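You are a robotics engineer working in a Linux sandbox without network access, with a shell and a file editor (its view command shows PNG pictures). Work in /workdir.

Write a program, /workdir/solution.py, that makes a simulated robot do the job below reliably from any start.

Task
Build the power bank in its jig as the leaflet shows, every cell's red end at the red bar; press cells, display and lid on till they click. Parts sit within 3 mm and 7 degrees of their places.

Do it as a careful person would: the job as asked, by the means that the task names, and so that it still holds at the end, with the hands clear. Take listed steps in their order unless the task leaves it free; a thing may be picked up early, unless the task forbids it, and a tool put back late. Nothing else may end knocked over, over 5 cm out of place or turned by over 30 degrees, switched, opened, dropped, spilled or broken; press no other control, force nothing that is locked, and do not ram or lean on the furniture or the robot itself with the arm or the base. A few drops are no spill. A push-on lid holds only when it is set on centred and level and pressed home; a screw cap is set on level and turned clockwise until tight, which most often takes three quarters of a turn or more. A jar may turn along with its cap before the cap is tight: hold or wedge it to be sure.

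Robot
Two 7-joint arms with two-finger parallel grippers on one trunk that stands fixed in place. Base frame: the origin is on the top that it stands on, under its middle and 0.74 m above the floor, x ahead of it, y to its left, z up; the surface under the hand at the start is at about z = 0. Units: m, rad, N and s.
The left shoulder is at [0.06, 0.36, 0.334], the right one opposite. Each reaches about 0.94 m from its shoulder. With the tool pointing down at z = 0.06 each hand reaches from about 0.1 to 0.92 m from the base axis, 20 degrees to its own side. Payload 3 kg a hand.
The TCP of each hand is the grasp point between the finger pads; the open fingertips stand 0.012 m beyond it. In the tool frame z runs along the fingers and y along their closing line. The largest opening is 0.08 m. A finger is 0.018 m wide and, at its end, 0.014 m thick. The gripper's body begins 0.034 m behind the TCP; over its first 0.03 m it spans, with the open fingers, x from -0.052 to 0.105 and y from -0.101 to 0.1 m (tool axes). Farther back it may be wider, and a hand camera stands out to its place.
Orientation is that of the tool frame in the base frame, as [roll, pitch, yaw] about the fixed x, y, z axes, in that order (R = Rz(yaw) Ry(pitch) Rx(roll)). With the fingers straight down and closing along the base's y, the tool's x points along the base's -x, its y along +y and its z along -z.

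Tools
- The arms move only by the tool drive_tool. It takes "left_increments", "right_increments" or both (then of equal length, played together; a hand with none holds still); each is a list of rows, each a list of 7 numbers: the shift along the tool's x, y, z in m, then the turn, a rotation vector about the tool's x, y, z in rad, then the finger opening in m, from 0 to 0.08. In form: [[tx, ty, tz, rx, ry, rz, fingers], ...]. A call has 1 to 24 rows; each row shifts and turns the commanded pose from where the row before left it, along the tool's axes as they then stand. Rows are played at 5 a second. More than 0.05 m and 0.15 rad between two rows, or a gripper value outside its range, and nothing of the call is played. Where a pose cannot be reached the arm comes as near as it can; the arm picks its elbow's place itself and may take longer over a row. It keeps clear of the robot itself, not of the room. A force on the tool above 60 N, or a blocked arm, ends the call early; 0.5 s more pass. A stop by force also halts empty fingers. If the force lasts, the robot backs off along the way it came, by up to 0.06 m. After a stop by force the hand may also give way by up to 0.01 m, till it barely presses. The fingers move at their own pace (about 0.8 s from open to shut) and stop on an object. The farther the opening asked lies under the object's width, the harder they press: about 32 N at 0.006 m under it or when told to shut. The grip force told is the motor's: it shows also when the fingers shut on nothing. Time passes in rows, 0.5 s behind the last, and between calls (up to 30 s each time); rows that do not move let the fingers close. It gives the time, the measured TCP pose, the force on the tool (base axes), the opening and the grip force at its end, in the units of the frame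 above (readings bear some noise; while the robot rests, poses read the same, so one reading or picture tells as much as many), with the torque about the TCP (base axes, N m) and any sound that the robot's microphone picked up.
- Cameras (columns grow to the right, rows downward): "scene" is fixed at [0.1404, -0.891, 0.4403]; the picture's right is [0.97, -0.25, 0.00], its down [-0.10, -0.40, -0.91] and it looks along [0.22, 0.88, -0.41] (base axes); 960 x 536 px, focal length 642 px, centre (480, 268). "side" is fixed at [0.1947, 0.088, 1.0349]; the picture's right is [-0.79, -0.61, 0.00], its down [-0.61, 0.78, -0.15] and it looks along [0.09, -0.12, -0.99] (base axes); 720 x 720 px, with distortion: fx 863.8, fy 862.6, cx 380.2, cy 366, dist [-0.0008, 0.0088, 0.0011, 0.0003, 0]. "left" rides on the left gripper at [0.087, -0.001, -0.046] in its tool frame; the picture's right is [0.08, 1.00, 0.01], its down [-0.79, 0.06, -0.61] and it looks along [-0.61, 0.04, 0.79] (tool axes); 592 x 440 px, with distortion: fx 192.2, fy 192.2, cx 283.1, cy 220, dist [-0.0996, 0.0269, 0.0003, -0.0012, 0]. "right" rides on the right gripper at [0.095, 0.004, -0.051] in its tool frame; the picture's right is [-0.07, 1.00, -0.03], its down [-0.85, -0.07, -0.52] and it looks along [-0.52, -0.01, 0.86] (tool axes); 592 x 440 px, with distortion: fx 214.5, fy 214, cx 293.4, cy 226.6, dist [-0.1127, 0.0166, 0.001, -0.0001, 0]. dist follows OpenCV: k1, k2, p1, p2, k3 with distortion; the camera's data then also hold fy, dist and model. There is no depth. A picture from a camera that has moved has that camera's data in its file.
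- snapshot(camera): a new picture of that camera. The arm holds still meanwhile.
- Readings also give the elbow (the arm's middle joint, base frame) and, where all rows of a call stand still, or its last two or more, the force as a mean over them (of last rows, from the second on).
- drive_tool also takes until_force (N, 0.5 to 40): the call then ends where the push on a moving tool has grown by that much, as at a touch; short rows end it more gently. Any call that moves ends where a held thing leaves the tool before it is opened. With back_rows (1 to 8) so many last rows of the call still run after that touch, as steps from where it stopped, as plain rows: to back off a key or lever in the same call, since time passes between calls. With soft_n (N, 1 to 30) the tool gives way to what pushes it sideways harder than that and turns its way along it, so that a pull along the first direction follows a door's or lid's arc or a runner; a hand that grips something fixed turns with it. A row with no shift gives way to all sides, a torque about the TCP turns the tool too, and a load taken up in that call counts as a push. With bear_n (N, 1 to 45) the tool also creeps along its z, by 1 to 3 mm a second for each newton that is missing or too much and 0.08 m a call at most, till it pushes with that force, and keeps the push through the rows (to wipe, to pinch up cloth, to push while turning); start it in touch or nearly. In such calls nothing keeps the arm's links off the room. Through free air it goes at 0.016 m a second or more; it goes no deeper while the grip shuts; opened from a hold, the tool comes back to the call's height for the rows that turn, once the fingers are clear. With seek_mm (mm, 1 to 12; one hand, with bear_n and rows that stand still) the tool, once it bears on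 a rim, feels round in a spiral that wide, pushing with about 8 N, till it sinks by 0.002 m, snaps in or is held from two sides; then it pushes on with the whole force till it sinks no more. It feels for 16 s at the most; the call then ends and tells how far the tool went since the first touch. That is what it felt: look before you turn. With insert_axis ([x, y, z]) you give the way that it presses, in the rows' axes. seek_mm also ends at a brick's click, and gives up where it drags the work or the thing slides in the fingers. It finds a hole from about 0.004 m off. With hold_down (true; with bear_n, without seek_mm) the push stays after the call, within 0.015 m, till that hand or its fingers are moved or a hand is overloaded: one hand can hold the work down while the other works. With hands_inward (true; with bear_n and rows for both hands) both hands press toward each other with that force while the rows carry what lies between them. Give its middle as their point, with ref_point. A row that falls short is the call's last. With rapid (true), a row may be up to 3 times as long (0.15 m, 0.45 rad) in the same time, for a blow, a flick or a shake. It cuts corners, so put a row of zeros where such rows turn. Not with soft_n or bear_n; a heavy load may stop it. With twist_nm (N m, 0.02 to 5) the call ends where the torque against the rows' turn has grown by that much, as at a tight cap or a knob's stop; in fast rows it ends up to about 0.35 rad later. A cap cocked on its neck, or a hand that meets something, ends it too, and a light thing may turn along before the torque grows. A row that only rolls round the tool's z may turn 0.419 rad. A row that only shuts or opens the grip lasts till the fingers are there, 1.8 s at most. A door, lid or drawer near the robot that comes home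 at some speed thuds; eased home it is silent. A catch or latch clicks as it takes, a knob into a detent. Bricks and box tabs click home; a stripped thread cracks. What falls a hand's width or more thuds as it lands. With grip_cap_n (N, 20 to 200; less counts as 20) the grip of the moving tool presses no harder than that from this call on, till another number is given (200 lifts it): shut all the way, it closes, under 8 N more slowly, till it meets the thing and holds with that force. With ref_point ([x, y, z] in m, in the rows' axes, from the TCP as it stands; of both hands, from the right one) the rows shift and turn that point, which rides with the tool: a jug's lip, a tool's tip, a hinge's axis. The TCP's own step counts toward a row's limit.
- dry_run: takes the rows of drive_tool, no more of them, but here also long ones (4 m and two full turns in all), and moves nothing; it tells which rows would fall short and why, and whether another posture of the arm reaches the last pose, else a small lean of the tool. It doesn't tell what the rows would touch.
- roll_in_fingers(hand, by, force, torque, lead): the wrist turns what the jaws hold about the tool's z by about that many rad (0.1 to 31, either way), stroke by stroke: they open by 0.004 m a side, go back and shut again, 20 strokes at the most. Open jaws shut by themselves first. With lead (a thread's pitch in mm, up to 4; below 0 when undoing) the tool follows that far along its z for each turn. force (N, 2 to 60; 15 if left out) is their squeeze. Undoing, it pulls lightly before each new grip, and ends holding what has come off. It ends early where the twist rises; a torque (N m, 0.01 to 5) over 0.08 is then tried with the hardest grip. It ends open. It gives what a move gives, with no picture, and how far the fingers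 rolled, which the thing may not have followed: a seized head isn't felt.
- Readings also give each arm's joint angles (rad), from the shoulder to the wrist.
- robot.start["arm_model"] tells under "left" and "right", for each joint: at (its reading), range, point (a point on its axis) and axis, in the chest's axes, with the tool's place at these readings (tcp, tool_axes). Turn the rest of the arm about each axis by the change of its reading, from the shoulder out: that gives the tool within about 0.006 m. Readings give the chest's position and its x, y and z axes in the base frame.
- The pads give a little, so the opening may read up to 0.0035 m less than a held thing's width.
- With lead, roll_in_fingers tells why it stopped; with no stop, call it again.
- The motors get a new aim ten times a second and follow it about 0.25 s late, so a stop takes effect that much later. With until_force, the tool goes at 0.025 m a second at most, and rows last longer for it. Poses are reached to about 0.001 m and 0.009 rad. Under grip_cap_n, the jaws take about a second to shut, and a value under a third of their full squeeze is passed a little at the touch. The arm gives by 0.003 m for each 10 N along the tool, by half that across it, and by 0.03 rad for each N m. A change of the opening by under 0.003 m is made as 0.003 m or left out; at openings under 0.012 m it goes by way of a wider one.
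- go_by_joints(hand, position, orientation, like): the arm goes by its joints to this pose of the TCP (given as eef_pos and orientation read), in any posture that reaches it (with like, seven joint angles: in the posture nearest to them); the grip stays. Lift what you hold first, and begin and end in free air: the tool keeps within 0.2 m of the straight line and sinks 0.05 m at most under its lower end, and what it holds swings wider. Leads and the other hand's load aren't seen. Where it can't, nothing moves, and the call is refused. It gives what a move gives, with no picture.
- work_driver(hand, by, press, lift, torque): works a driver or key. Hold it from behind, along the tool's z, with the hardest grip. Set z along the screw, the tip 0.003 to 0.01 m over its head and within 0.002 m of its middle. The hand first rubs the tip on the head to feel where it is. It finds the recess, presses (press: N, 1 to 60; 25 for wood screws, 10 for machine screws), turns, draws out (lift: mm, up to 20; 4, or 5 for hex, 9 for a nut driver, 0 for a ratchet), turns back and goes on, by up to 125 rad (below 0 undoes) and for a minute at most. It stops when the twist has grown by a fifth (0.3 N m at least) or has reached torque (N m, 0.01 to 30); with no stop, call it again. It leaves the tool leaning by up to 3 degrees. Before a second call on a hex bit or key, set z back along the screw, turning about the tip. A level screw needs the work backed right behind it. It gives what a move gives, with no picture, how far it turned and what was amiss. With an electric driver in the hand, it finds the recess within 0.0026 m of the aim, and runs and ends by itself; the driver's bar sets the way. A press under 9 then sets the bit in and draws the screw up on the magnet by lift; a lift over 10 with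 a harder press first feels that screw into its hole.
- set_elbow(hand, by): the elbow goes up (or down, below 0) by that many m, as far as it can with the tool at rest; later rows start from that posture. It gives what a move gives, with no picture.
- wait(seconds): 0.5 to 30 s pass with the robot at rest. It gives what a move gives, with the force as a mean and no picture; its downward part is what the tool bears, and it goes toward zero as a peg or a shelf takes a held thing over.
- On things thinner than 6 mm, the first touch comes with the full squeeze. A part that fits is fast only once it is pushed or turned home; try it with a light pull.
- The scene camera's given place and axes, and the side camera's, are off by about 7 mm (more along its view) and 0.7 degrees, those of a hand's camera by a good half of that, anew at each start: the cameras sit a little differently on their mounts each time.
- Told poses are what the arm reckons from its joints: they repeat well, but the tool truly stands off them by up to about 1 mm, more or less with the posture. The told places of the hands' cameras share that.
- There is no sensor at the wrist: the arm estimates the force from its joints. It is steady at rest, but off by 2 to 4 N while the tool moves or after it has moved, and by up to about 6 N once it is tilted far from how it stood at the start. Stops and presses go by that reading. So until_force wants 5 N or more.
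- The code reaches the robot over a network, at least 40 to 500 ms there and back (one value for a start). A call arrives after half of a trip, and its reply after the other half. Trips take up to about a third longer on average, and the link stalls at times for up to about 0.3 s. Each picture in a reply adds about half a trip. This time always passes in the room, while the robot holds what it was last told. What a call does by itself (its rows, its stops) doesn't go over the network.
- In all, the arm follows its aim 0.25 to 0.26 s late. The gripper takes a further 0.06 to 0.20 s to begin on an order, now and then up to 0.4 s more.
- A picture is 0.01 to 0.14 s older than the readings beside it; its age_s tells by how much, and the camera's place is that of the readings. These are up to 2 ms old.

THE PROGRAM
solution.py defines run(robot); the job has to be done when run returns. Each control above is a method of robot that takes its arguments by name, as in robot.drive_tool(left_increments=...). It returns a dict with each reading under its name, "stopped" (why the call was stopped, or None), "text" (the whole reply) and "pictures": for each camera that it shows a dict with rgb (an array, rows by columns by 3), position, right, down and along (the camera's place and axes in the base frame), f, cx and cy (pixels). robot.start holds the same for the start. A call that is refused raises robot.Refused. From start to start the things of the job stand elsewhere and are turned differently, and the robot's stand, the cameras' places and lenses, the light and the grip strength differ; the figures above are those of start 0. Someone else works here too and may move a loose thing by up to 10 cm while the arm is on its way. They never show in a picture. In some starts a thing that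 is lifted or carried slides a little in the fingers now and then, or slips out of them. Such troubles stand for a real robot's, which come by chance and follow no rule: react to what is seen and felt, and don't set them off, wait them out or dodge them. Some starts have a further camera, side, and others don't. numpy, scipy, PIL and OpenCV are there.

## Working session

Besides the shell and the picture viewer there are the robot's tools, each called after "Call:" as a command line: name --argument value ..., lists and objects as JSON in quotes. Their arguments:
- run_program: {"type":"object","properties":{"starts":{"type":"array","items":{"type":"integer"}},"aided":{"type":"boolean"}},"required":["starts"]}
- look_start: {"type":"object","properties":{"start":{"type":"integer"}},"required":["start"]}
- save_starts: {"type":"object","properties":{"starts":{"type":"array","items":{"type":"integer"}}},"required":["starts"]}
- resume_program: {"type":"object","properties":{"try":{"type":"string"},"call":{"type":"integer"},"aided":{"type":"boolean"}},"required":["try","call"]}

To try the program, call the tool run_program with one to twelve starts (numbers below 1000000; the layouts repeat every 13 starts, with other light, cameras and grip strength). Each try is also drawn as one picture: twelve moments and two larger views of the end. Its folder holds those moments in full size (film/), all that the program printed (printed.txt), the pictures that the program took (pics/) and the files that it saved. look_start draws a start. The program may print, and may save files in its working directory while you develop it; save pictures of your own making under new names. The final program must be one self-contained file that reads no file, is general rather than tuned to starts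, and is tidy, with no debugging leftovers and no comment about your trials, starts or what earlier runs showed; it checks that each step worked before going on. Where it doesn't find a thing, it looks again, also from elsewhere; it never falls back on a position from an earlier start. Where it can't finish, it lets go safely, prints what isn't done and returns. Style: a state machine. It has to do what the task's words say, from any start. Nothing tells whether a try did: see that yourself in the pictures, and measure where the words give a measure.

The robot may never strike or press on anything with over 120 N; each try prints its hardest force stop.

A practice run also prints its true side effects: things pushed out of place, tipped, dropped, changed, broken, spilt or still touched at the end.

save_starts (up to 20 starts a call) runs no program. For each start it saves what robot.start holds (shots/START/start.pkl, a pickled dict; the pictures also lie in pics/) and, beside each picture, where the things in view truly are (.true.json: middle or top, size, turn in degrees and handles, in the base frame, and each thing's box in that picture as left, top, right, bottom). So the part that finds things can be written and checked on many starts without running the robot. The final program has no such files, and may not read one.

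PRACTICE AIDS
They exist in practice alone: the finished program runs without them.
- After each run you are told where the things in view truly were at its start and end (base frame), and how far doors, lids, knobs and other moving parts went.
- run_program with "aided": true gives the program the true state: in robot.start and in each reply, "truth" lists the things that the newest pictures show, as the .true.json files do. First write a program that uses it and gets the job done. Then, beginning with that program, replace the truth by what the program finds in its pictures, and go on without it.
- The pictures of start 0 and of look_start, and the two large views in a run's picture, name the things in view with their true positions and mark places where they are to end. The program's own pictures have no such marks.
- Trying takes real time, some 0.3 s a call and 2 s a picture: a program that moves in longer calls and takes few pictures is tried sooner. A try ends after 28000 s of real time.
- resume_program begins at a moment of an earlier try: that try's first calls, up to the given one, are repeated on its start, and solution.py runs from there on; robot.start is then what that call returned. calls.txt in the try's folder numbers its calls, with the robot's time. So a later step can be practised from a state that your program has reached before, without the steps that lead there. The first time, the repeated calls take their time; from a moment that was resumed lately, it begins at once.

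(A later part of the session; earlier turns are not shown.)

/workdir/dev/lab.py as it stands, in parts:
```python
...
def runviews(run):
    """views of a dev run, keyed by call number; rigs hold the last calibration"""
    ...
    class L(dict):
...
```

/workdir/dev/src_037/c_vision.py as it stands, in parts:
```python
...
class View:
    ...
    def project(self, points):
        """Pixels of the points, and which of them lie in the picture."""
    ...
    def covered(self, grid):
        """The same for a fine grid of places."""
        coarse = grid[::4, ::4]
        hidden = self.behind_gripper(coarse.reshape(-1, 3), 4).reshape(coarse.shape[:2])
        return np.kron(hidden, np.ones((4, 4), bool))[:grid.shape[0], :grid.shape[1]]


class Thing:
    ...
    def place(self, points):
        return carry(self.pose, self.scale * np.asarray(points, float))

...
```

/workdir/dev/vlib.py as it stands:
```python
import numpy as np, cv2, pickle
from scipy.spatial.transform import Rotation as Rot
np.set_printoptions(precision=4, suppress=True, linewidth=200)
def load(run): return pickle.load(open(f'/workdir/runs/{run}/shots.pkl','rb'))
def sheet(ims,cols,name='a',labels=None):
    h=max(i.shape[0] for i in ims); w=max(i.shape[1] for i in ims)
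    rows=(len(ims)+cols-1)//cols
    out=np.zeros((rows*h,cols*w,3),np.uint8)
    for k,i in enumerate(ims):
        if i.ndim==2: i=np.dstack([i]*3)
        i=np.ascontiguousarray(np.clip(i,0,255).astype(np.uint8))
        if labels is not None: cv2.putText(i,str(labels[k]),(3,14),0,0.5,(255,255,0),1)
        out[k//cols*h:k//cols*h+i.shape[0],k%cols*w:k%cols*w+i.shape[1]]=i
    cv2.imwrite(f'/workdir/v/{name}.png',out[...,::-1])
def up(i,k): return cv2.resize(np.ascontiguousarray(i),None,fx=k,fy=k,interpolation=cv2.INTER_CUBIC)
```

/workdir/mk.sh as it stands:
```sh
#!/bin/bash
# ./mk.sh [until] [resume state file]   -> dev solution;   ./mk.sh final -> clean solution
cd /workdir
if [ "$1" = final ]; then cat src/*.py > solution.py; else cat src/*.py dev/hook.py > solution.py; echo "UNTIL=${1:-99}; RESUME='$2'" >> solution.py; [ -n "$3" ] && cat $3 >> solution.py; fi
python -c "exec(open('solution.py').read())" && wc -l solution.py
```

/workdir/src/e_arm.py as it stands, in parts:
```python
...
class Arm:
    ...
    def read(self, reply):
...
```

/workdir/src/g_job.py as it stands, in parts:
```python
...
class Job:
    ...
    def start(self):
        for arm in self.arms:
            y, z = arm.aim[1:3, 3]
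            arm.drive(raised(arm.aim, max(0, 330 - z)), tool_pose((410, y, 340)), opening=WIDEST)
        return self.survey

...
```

```bash
cd /workdir; cat src/d_find.py; sed -n 80,170p src/f_bench.py
```

```text
# ---------------------------------------------------------------------------------- finding things

PLAN_LOW, PLAN_HIGH, GRAIN = (10, -700), (760, 700), 1.6
SURE = 0.45     # the agreement at which a thing counts as seen


def ramp(value, start, end):
    return np.clip((value - start) / (end - start), 0, 1)


def colour_maps(rgb):
    """How well each pixel passes for each colour, from 0 to 1. TOP is the bench top's colour."""
    hue, strength, light = cv2.split(cv2.cvtColor(np.maximum(rgb, 0).astype(np.float32), cv2.COLOR_RGB2HSV))

    def hued(start, end, soft):
        return ramp(np.abs((hue - (start + end) / 2 + 180) % 360 - 180), (end - start) / 2 + soft, (end - start) / 2)

    return {WHITE: ramp(strength, 0.32, 0.2) * ramp(light, 65, 100),
            BLACK: ramp(light, 115, 30),
            RED: hued(-15, 26, 8) * ramp(strength, 0.4, 0.55) * ramp(light, 40, 60),
            BLUE: hued(198, 235, 10) * ramp(strength, 0.3, 0.45),
            YELLOW: hued(35, 58, 6) * ramp(strength, 0.45, 0.65),
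            WOOD: hued(12, 50, 10) * ramp(strength, 0.15, 0.25) * ramp(strength, 0.6, 0.5),
            TOP: hued(115, 185, 10) * ramp(strength, 0.12, 0.22) * ramp(light, 30, 50)}


class Plan:
    """The bench from straight above, put together from pictures, as a map for each colour."""

    def __init__(self, views, level):
        self.views, self.level = views, level
        eyes = np.array([view.eye for view in views])
        reaches = 1.6 * (eyes[:, 2:] - level)
        self.low = np.maximum((eyes[:, :2] - reaches).min(0), PLAN_LOW)
        self.size = np.int32((np.minimum((eyes[:, :2] + reaches).max(0), PLAN_HIGH) - self.low) / GRAIN)
        total, green, weight = (np.zeros((*self.size, *depth), np.float32) for depth in ((3,), (), ()))
        for view, reach in zip(views, reaches):
            low, high = self.index(view.eye[:2] - reach), self.index(view.eye[:2] + reach)
            for row in range(low[0], high[0], 64):
                strip = np.s_[row:min(row + 64, high[0] + 1), low[1]:high[1] + 1]
                places = self.places(np.dstack(np.mgrid[strip]))
                pixels, seen = view.project(places)
                steep = (seen & ~view.covered(places)) * unit(view.eye - places)[..., 2] ** 16
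                colours = view.colours(pixels) * steep[..., None]
                total[strip] += colours
                green[strip] += colours @ view.rig.green
                weight[strip] += steep
        rgb = total / np.maximum(weight, 1e-30)[..., None]
        self.maps = colour_maps(rgb)
        self.maps[GREEN] = self.maps[TOP] * np.sqrt(ramp(green / (total[..., 1] + 1e-30), 0.03, 0.4))
        light = rgb.max(-1)
        around = cv2.morphologyEx(light, cv2.MORPH_CLOSE, np.ones((15, 15)))
        self.maps[BLACK] = ramp(light / (around + 1), 0.85, 0.6) * (weight > 0)

    def index(self, at):
        cell = np.rint((at - self.low) / GRAIN).astype(np.int32)
        return tuple(np.clip(cell[..., k], 0, self.size[k] - 1) for k in range(2))

    def places(self, cells):
        return np.insert(self.low + GRAIN * cells, 2, self.level, axis=-1)

    def bare_spots(self, stride):
        return self.places(stride * np.argwhere(self.maps[TOP][::stride, ::stride] > 0.5))

    def matches(self, pattern, scale, yaws, least=0.35):
        """Places and turns, best first, where the maps look like a pattern."""
        colour, _, points = pattern[0]
        centre = points.mean(0)
        size = np.abs(points - centre).max(0)
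        stride = 3 if size.max() > 80 else 2 if size.max() > 20 else 1
        near = cv2.blur(self.maps[colour], (2 * int(size.prod() ** 0.5 / GRAIN) + 1,) * 2)[::stride, ::stride] > 0.15
        cells, steps = stride * np.argwhere(near), np.array([self.size[1], 1])
        spots, starts, best, turn = self.places(cells), cells @ steps, np.zeros(len(cells)), np.zeros(len(cells))
        for yaw in yaws:
            axes, score = scale / GRAIN * pose(turn=yaw * Z)[:2, :2], np.zeros(len(cells))
            for colour, weight, points in pattern:
                offsets = np.rint((points - centre) @ axes.T).astype(int) @ steps
                score += weight * self.maps[colour].take(offsets[:, None] + starts, mode="clip").mean(0)
            turn[score > best], best = yaw, np.maximum(score, best)
        while len(best) and best.max() > least:
            i = best.argmax()
            at = pose(spots[i], turn[i] * Z)
            yield carry(at, np.r_[-scale * centre, 0]), turn[i], best[i]
            best[(np.abs((spots - spots[i]) @ at[:3, :2]) < np.maximum(9, 0.6 * size)).all(1)] = -1

    def erase(self, corners, colours=range(TOP)):
        outline = cv2.convexHull(np.rint((corners[:, :2] - self.low) / GRAIN).astype(np.int32)[:, ::-1].copy())
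        for colour in colours:
            cv2.fillConvexPoly(self.maps[colour], outline, 0)


def area(x, y, at=(0, 0)):
    """Points that fill a rectangle of these half sizes."""
    spans = [np.linspace(-half, half, int(np.clip(half / 2 + 1.6, 1, 9))) for half in (x, y)]
    return np.array(list(itertools.product(*spans))) + at


def border(x, y, beyond=0):
    """Points along the sides of a rectangle of these half sizes, or so far beyond them."""
    return np.array([point for side in (1, -1) for s in np.linspace(-0.9, 0.9, 5)
                     for point in ((side * (x + beyond), s * y), (s * x, side * (y + beyond)))])


def circle(radius):
    turns = np.arange(12) * np.pi / 6
    return radius * np.c_[np.cos(turns), np.sin(turns)]


def patch_of(colour, x, y, inset):
    inner = max(x - inset, 0), max(y - inset, 0)
    return [(colour, 1, border(*inner)), (colour, -1, border(*inner, 2 * inset))]


def turns(stop, step):
    return np.radians(np.arange(0, stop, step))


# What each thing looks like in a plan, as (colour, weight, points), and the turns that are tried.
PATTERNS = {
    "leaflet": ([(WHITE, 0.6, area(195, 0, (0, 7))), (WHITE, -0.6, area(195, 0, (0, -9)))]
                + [(WHITE, weight, area(0, 15, (side * x, 30))) for side in (1, -1)
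                   for weight, x in ((0.2, 203), (-0.2, 240))], turns(80, 2) - np.radians(130)),
    "jig": (patch_of(WOOD, *JIG_PLATE[:2], 6)
            + [(BLACK, 0.25, area(4, 1, (x, y))) for x in (-86, 86) for y in (-41.5, 41.5)], turns(180, 3)),
    "lid": (patch_of(BLUE, *LID[:2], 6) + [(BLUE, -0.4, area(30, 0))], turns(180, 4)),
    "shell": (patch_of(WHITE, *SHELL[:2], 5), turns(180, 4)),
    "board": ([(BLUE, 0.7, area(8, 20, (-9, 2))), (WHITE, 0.3, area(3, 10, (12, -9))), (BLUE, -1, border(25, 31))],
              turns(360, 8)),
    "strap": (patch_of(RED, *STRAP[:2], 4), turns(180, 4)),
    "cell": ([(RED, 0.5, area(5, 1, (0, 27))), (RED, -0.4, border(10, 5, 5) + (0, 27)), (TOP, 0.15, area(4, 22, (0, -6))),
              (GREEN, 0.45, area(4, 22, (0, -6))), (GREEN, -0.4, border(13, 37))], turns(360, 5)),
    "red bar": (patch_of(RED, *BAR[:2], 5), turns(180, 2)),
    "black bar": (patch_of(BLACK, *BAR[:2], 5), turns(180, 2)),
    "port plate": (patch_of(BLACK, *PLATE[:2], 5) + [(TOP, -0.4, area(0, PLATE[1] - 5))], turns(180, 4)),
    "display": ([(BLACK, 0.3, area(3, 8)), (WHITE, -0.5, area(3, 8)), (WHITE, 0.7, border(6.6, 12.5)),
                 (WHITE, -0.7, border(6.6, 12.5, 5))], turns(180, 9)),
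    "reflector": ([(WHITE, 1, circle(4)), (WHITE, -1, circle(11)), (BLUE, -0.3, circle(11))], turns(1, 1)),
    "button": ([(RED, 1, circle(2.5)), (RED, -1, circle(9)), (WHITE, -0.3, circle(9))], turns(1, 1)),
}
TWO_WAYS = ("jig", "lid", "shell", "red bar", "black bar", "port plate")    # a plan doesn't tell their ends apart
HALF_TURN = pose(turn=np.pi * Z)


def likeness(thing, views, others=()):
    """From -1 to 1: how well the colours at the thing's marks bear out which way round it is."""
    marks, votes = thing.shape.marks, []
    points = thing.place(marks[:, :3])
    for view in views if len(marks) else ():
        pixels, shows = view.project(points)
        shows &= (dot(marks[:, 3:6], unit(thing.local(view.eye) - marks[:, :3])) > 0.3) & ~view.behind_gripper(points)
        for other in thing.besides(others) if shows.any() else ():
            shows &= ~other.hides(points, view.eye, 0.3)
        maps = colour_maps(view.colours(pixels[None]))
        votes += [marks[i, 7] * (2 * maps[marks[i, 6]][0, i] - 1) for i in np.flatnonzero(shows)]
    return sum(votes) / (len(votes) + 1)


def nearest_views(views, at, count=8):
    showing = [view for view in views if view.project(at)[1] and not view.behind_gripper(at[None])[0]]
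    return sorted(showing, key=lambda view: np.linalg.norm(view.eye - at))[:count]


def levelled(thing, slight=3.6):
    """The thing's pose without a turn that doesn't show or a tilt that is too slight to be real."""
    axes = thing.pose[:3, :3]
    if thing.kind == "cell":
        across = unit(np.cross(axes[:, 1], Z))
        axes = np.c_[across, axes[:, 1], np.cross(across, axes[:, 1])]
    elif thing.kind in ROUND and abs(axes[2, 2]) < 0.85:
        across = unit(np.cross(axes[:, 2], Z))
        axes = np.c_[np.cross(across, axes[:, 2]), across, axes[:, 2]]
    up = axes[2].copy()
    size, top = thing.shape.size, np.abs(up).argmax()
    up[(np.abs(up) * np.hypot(size, size[top]) < slight) & (np.arange(3) != top)] = 0
    axes = pose(turn=turn_between(axes @ up, Z))[:3, :3] @ axes
    return pose(thing.middle, Rotation.from_matrix(axes).as_rotvec()) @ pose(-thing.scale * thing.shape.middle)


def settle(thing, views, others=()):
    """Levels a fitted thing, unless the pictures plainly show that it is a little tilted."""
    tilted, thing.pose = thing.at(levelled(thing, 0)), levelled(thing)
    fit(thing, views, stiffness((3, 3, 3), (1e-4, 1e-4, 0.1)), others=others, reaches=(1.5, 1.5))
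    if agreement(tilted, views, others)[0] > agreement(thing, views, others)[0] + 0.2:
        thing.pose = tilted.pose


def best_fit(guesses, views, others=(), tilt=0.1):
    """Fits rough guesses of one thing to the pictures. Returns the best one and its agreement."""
    rated = []
    for thing in guesses:
        near = nearest_views(views, thing.middle)
        if near:
            reaches = (8, 5, 3, 1.5, 1.5) if thing.radius > 90 else (3, 2, 1.5, 1.5)
            if thing.radius <= 90:
                slide(thing, near[:6], lattice((6, 4), (6, 4), (6, 3), (0, 0), (0, 0), (0, 0)), others)
            fit(thing, near, stiffness((6, 6, 6), (tilt, tilt, 0.1)), others=others, reaches=reaches)
            share = agreement(thing, near, others)[0]
            rated.append((share + 0.5 * likeness(thing, views, others), share, thing))
    _, share, thing = max(rated, key=lambda entry: entry[0], default=(0, 0, guesses[0]))
    return thing, share


def sightings(kind, plan, scales, level, others=(), tries=6):
    """The things of a kind that the plan suggests, each with its agreement, best first."""
    pattern, yaws = PATTERNS[kind]
    found = []
    for at, yaw, score in itertools.islice(plan.matches(pattern, np.mean(scales), yaws), tries):
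        ways = (np.eye(4), HALF_TURN) if kind in TWO_WAYS else (np.eye(4),)
        guesses = [Thing(kind, pose((*at[:2], level - SHAPES[kind].low[2]), yaw * Z) @ way, scale)
                   for scale in scales for way in ways]
        thing, share = best_fit(guesses, plan.views, others, tilt=0.005 if kind == "jig" else 0.15)
        found.append((share + score, thing, share))
    apart = []
    for _, thing, share in sorted(found, key=lambda entry: -entry[0]):
        if all(np.linalg.norm(thing.middle - other.middle) > 12 for other, _ in apart):
            apart.append((thing, share))
    return apart


# Quarter turns from upright to the other ways in which a part can lie or lean, as far as their outlines differ.
FALLS = {"red bar": (X, -X, X / 3, -X / 3), "black bar": (X, -X, X / 3, -X / 3), "port plate": (Y, Y / 3, -Y / 3),
         "display": (2 * X, X, Y), "reflector": (X,), "button": (X,), "strap": (Y / 5,), "cell": (X / 4, -X / 4)}


def pattern_of(thing):
    """What a thing that lies at the origin looks like in a plan, and the turns to try."""
    point, _, out, colour = thing.shape.seen_from(thing.local(1e4 * Z))
    point, out = thing.place(point)[:, :2], unit(out @ thing.pose[:2, :3].T)
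    return ([(own, sign * np.mean(colour == own), (point + by * out)[colour == own][::1 + len(point) // 35])
             for own in np.unique(colour) for sign, by in ((1, -1.5), (-1, 4))], turns(360, min(280 / thing.radius, 20)))


def evidence(thing, views, others=()):
    """The length of edge that the thing explains in a picture, beyond what chance would."""
    share, count = agreement(thing, views, others)
    return (share - 0.35 + 0.3 * min(likeness(thing, views, others), 0)) * count * thing.shape.usual_spacing / max(len(views), 1)


def right_way_round(thing, views, others=(), tilt=1e-4):
    """Of the thing and its half turns, which have the same outline, the one that explains the most."""
    ways = [thing] + [thing.turned(np.pi * axis) for axis in ((X, Y, Z) if thing.fallen else (Z,))]
    for way in ways:
        fit(way, views, stiffness((2, 2, 2), (tilt, tilt, 0.1)), others=others, reaches=(2, 1.5, 1.5))
    return max(ways, key=lambda way: evidence(way, views, others) * (1.03 if way is thing else 1))


def ends_mistaken(part, views):
    """Whether a round part is the other way up than thought. The button has a dark socket, the reflector a cream lens."""
    votes = 0
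    for view, out in itertools.product(views, (1, -1)):
        points = part.place(np.insert(np.r_[circle(1.2), circle(3.9)], 2, part.shape.high[2] * (out > 0), axis=1))
        pixels, shows = view.project(points)
        if shows.all() and unit(part.local(view.eye))[2] * out > 0.35 and not view.behind_gripper(points).any():
            middle, ring = view.colours(pixels[None]).reshape(2, -1, 3)
            red, _, blue = np.median(ring, axis=0)
            if part.kind == "button":
                votes += out * np.sign(0.89 * red - np.percentile(middle[:, 0], 25))
            else:
                votes += out * (-3 if 0.7 * red < blue < 0.895 * red else 1)
    return votes > 0


def sides_mistaken(part, views, others):
    """Whether a part with a symmetrical outline is half a turn round from how it was thought to stand."""
    ways = [part.at(part.pose), part.turned(np.pi * Z)]
    for way in ways:
        fit(way, views, stiffness((2, 2, 2), (1e-4, 1e-4, 0.1)), others=others, reaches=(2, 1.5, 1.5))
    as_thought, turned = (agreement(way, views, others)[0] + 0.5 * likeness(way, views, others) for way in ways)
    return turned > as_thought + 0.15


def guesses_at(last, plans, within):
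    """Rough places of a lost part on each of its faces, by plans at several heights. Shadows pass for dark parts."""
    yield last
    count = 8 if PATTERNS[last.kind][0][0][0] == BLACK else 4
    for fall in (0 * X, *FALLS.get(last.kind, ())):
        rest = pose(turn=fall * np.pi / 2) @ pose(-last.scale * last.shape.middle)
        model = Thing(last.kind, rest, last.scale, FALLEN_SHAPES.get(last.kind))
        pattern, yaws = pattern_of(model) if np.abs(fall).max() > 0.5 else PATTERNS[last.kind]
        matches = [match for plan in plans for match in itertools.islice(plan.matches(pattern, last.scale, yaws, 0.15), 60)]
        taken = []
        for at, yaw, _ in sorted(matches, key=lambda match: -match[2]):
            apart = all(np.linalg.norm((at - old) * (1, 1, 0.4)) > 10 for old in taken)
            if apart and len(taken) < count and np.linalg.norm((at - last.middle)[:2]) < within:
                taken.append(at)
                for way in (0, np.pi):
                    placed = pose(at - model.corners()[:, 2].max() / 2 * Z, (yaw + way) * Z) @ rest
                    for shape in {model.shape, model.shape if fall.any() else SHAPES[last.kind]}:
                        yield Thing(last.kind, placed, last.scale, shape)


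def strays(last, plans, within, others=()):
    """Where and how a lost part may lie now. A bar's long edges look alike, so it is taken to have kept its heading."""
    for guess, tilt in itertools.product(guesses_at(last, plans, within), (1e-4, 0.2)):
        thing, views = guess.at(guess.pose), nearest_views(plans[0].views, guess.middle, 5)
        if tilt > 0.1:
            shake(thing, views, others)
        else:
            slide(thing, views, lattice((4.5, 3), (4.5, 3), (8, 4), (0, 0), (0, 0), (2 / thing.radius, 1)), others)
        fit(thing, views, stiffness((4, 4, 4), (tilt, tilt, 0.2)), others=others, reaches=(3, 2, 1.5))
        if len(views) > 1 and agreement(thing, views, others)[0] > 0.3:
            slide_lengthwise(thing, views, others)
            thing = right_way_round(thing, views, others, tilt)
            end_for_end = "bar" in last.kind and not thing.upright and thing.pose[:3, 0] @ last.pose[:3, 0] < 0
            yield thing.turned(np.pi * Y) if end_for_end else thing
        raise Setback("the leaflet isn't in sight")

    def blank_known(self, plan, things):
        leaflet, neighbours = self.fixtures[3:]
        plan.erase(leaflet.place([(side * x, y, 0) for side in (1, -1) for x, y in ((216, -12), (260, 700))]))
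        plan.erase(neighbours.place([(x, y, 0) for x in (-8, 900) for y in (-900, 900)]))
        plan.erase(neighbours.place([(x, y, 0) for x in (-WORK_PLACE, -2000) for y in (-900, 900)]), (WHITE, BLACK, BLUE))
        for post in self.fixtures[:3]:
            plan.erase(post.place(np.c_[circle(80), np.zeros(12)]))
        for side in itertools.product((1, -1), repeat=2) if self.jig else ():
            corner = [(x * side[0], y * side[1], 0) for x, y in ((96, 44), (96, 55), (114, 55), (114, 36), (100, 36))]
            plan.erase(self.jig.place(corner), (WHITE,))
        for thing in things:
            plan.erase(thing.corners(1))

    def find_jig(self, plan):
        self.blank_known(plan, ())
        for jig, share in sightings("jig", plan, (0.93, 0.97, 1.01, 1.05, 1.09), self.level, tries=3)[:1]:
            if share > 0.4:
                self.jig = jig
                self.measure()

    def measure(self):
        self.scale = self.jig.scale
        self.level = self.jig.pose[2, 3] - self.scale * JIG_PLATE[2]

    def rested(self, thing):
        """The thing's pose, no lower than the bench top."""
        return raised(thing.pose, max(0, self.level - thing.place(skin(thing.shape.solids, 1e3))[:, 2].min()))

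    def missing(self, kind):
        return KIT[kind] - sum(thing.kind == kind for thing in self.parts)

    def credit(self, thing, views):
        """How well the pictures bear out a newly found thing; 0 if it can't be there or too little of it shows."""
        leaflet, neighbours = self.fixtures[3:5]
        strikes = sum(old.kind == thing.kind and np.linalg.norm(old.middle - thing.middle) < 12
                      and old.upright == thing.upright for old in self.doubted)
        own = thing.kind == "cell" or neighbours.local(thing.middle)[0] > -WORK_PLACE
        printed = leaflet.distances(thing.middle[None])[0] < 6
        solids = thing.shape.solids
        points, core = thing.place(skin(solids, 4)), thing.place(skin((solids + solids.mean(1, keepdims=True)) / 2, 4))
        gaps, depths = (np.min([other.distances(at) for other in self.parts + self.fixtures[:3]], axis=0) for at in (points, core))
        foot = points[:, 2].min() - self.level
        rests = -4 < foot and (foot < 17 or gaps.min() < 4) and max(np.mean(gaps < -0.5), np.mean(depths < -0.5)) < 0.15
        near = nearest_views(views, thing.middle)
        share, count = agreement(thing, near, self.parts)
        shows = count > 0.4 * agreement(thing, near)[1] and likeness(thing, near, self.parts) > -0.3
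        new = self.jig.distances(points).min() > 25 or agreement(thing, self.earlier, self.parts)[0] < 0.55 * share
        return share * (strikes < STRIKES and own and not printed and rests and shows and new)

    def find_parts(self, plan):
        """Adds those of the missing parts that the plan's pictures show upright and clear of the others."""
        for kind in filter(self.missing, KIT):
            self.blank_known(plan, self.built + self.loose)
            level = self.level + (7 if kind in ("board", "strap") else 4)
            for thing, share in sightings(kind, plan, (self.scale,), level, self.parts, self.missing(kind) + 8):
                if self.missing(kind) and share > 0.25:
                    near = nearest_views(plan.views, thing.middle)
                    slide_lengthwise(thing, near, self.parts)
                    thing.pose = levelled(best_fit([thing], near, self.parts)[0])
                    self.loose += [thing] * int(self.credit(thing, plan.views) > SURE)

    def find_stray(self, last, views, within):
        """A lost part as the pictures show it, on any face and on top of other things too; None if they don't."""
        plans, rated = [Plan(views, self.level + height) for height in (5, 15, 25, 35)], []
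        for plan in plans:
            self.blank_known(plan, [thing for thing in self.parts if thing.kind == last.kind])
        for found in strays(last, plans, within, self.parts):
            settle(found, near := nearest_views(views, found.middle), self.parts)
            thing = Thing(found.kind, found.pose, found.scale, None if found.upright else FALLEN_SHAPES.get(found.kind))
            if self.credit(thing, views) > SURE:
                squarely = not thing.leans or abs(thing.pose[2, 2]) < 0.01
                rated.append((evidence(found, near, self.parts) * (1 + 0.1 * squarely), thing))
        return max(rated, key=lambda entry: entry[0], default=(0, None))[1]

    def forget_moved(self, views):
        """Strikes off the loose things that the pictures should show and don't."""
        for thing in list(self.loose):
            near = [view for view in nearest_views(views, thing.middle, 3) if unit(view.eye - thing.middle)[2] > 0.8]
            share, count = agreement(thing, near, self.parts)
            if share < 0.25 and count > 0.7 * agreement(thing, near)[1]:
                self.loose.remove(thing)

    def in_the_way(self, part):
        """The loose things that lie where a part is to come down."""
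        points = part.place(skin([(part.shape.low - 3, part.shape.high + (3, 3, 15))], 3))
        points = np.r_[points, part.place(np.c_[(spots := area(*part.shape.high[:2])), np.full(len(spots), 4)])]
        return [thing for thing in self.loose if thing.distances(points).min() < 0]

    def free_places(self, part, suits=bool):
```

```bash
cd /workdir/dev; cat > t100.py <<'E'
exec(open('lab.py').read())
ims=[];L=[]
for d in sorted(glob.glob('/workdir/runs/03[67]*')):
    run=d.split('/')[-1]; V,_=runviews(run)
    st=pickle.load(open(sorted(glob.glob(d+'/state*.pkl'))[0],'rb')); leaf=Thing(*[f for f in st['fixtures'] if f[0]=='leaflet'][0])
    g=np.stack([*np.meshgrid(np.linspace(-212,212,560),np.linspace(306,0,400)),np.zeros((400,560))],-1); P=leaf.place(g)
    tot=np.zeros((400,560,3)); best=np.zeros((400,560))
    for n in list(V.S)[::2]:
        v=V[n]
        if not v.project(P[::40,::40])[1].any(): del V[n]; continue
        px,ok=v.project(P); ok&=~v.covered(P); w=ok/np.linalg.norm(leaf.place((0,150,0))-v.eye)
        c=cv2.remap(v.raw,px.astype(np.float32),None,cv2.INTER_CUBIC); m=w>best; tot[m]=c[m]; best[m]=w[m]; del V[n]
    ims.append(tot); L.append(run)
sheet(ims,3,labels=L)
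E
python t100.py
```

```text
(no output)
```

View /workdir/v/a.png

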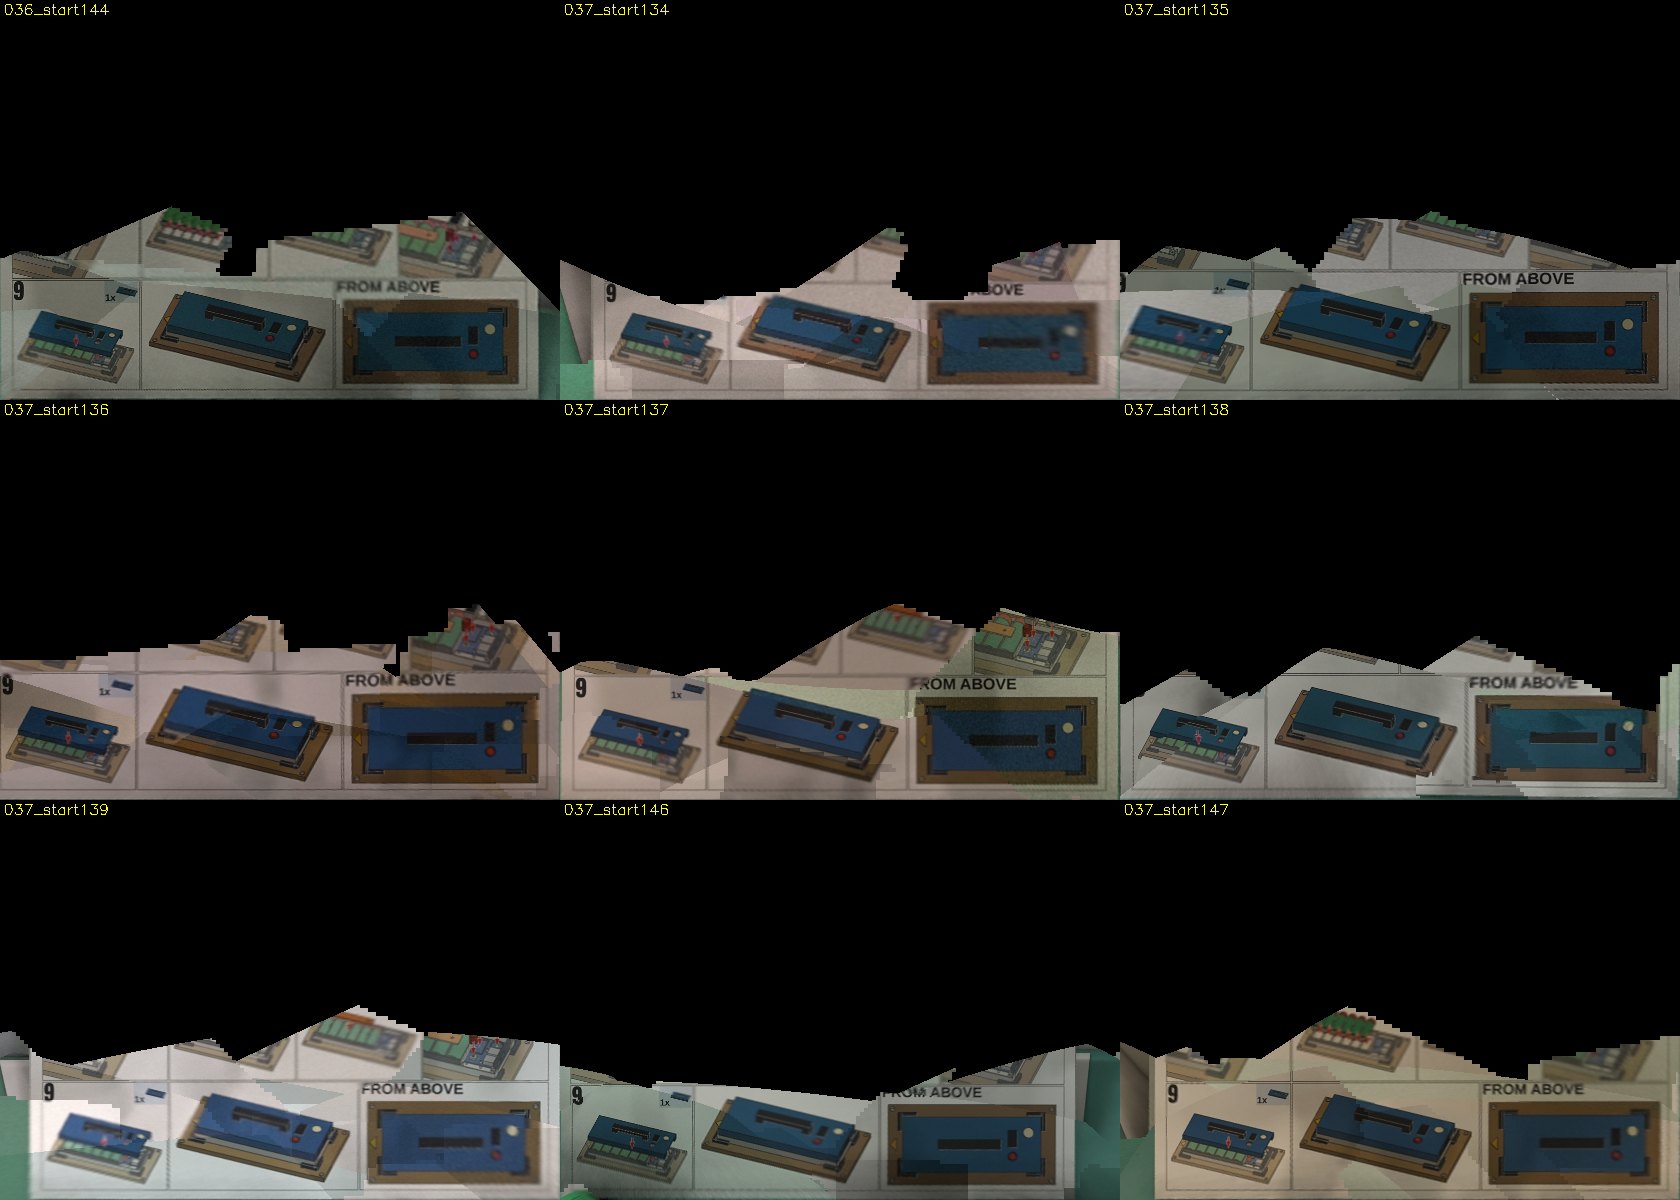

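```bash
cd /workdir/dev; ls ../runs/037_start134/pics | grep -i "scene\|side" | head; cat > t101.py <<'E'
exec(open('lab.py').read())
ims=[];L=[]
for k in range(20):
    lay=k%13
    if lay==4: continue
    j,F,_=pickle.load(open(f'/workdir/runs/005_start{lay}/bench.pkl','rb')); leaf=Thing(*[f for f in F if f[0]=='leaflet'][0])
    S=pickle.load(open(f'/workdir/shots/{k}/start.pkl','rb'))
    g=np.stack([*np.meshgrid(np.linspace(-230,230,560),np.linspace(316,85,280)),np.zeros((280,560))],-1); P=leaf.place(g)
    for cam in ('side',):
        if cam not in S['pictures']: continue
        p=S['pictures'][cam]; loc=(P-1000*np.array(p['position']))@np.c_[p['right'],p['down'],p['along']]
        px=loc[...,:2]/loc[...,2:]*p['f']+(p['cx'],p['cy'])
        ims.append(cv2.remap(np.array(p['rgb'],np.uint8),px.astype(np.float32),None,cv2.INTER_CUBIC)); L.append(f'{k} {cam}')
sheet(ims[:15],3,labels=L)
E
python t101.py; sed -i "s/('side',)/('scene',)/; s/labels=L/name='b',labels=L/" t101.py; python t101.py
```

```text
000_scene.json
000_scene.png
000_side.json
000_side.png
```

View /workdir/v/b.png

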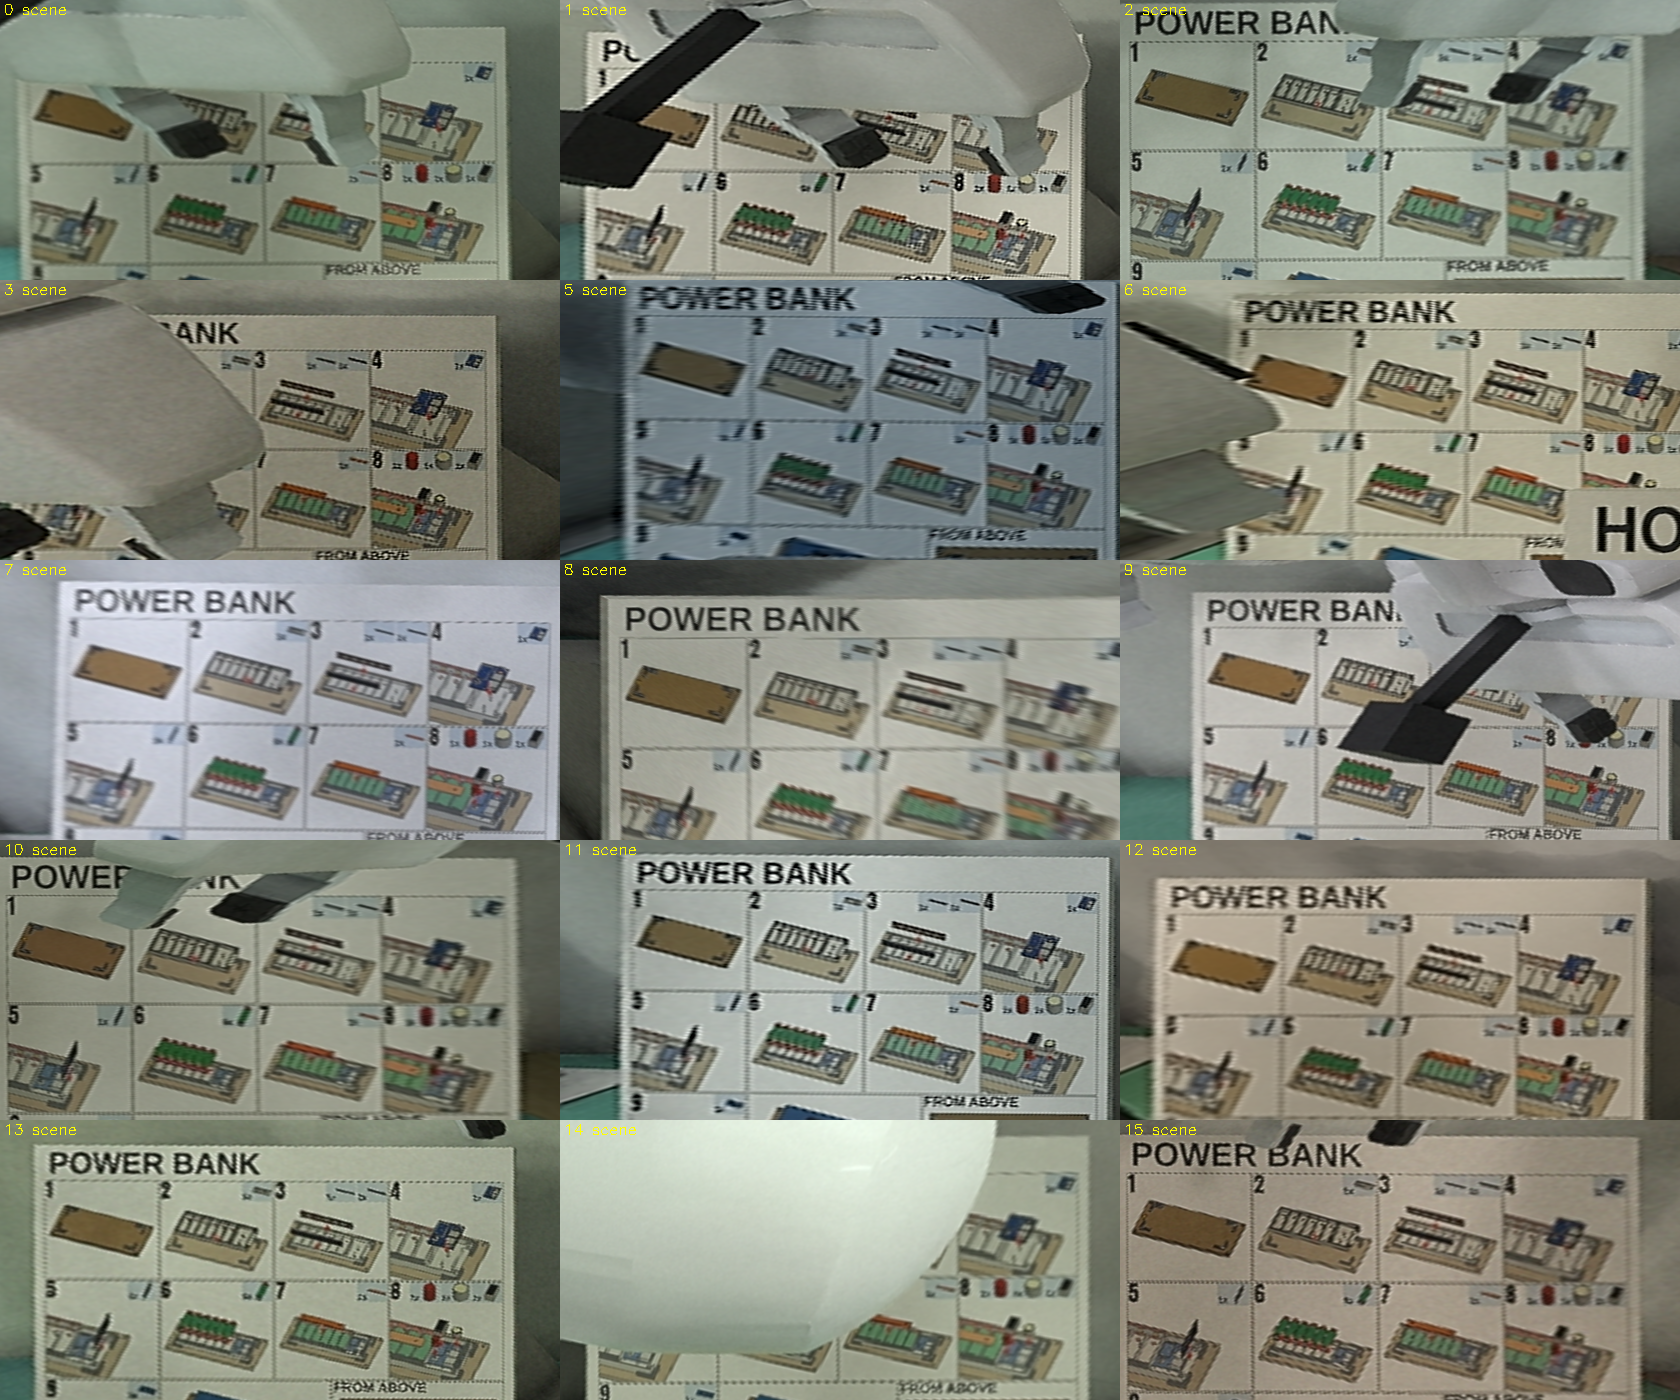

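```bash
cd /workdir; ./mk.sh final; grep -c "DEV ONLY" solution.py; cp solution.py dev/final_038.py
```

```text
2446 solution.py
0
```

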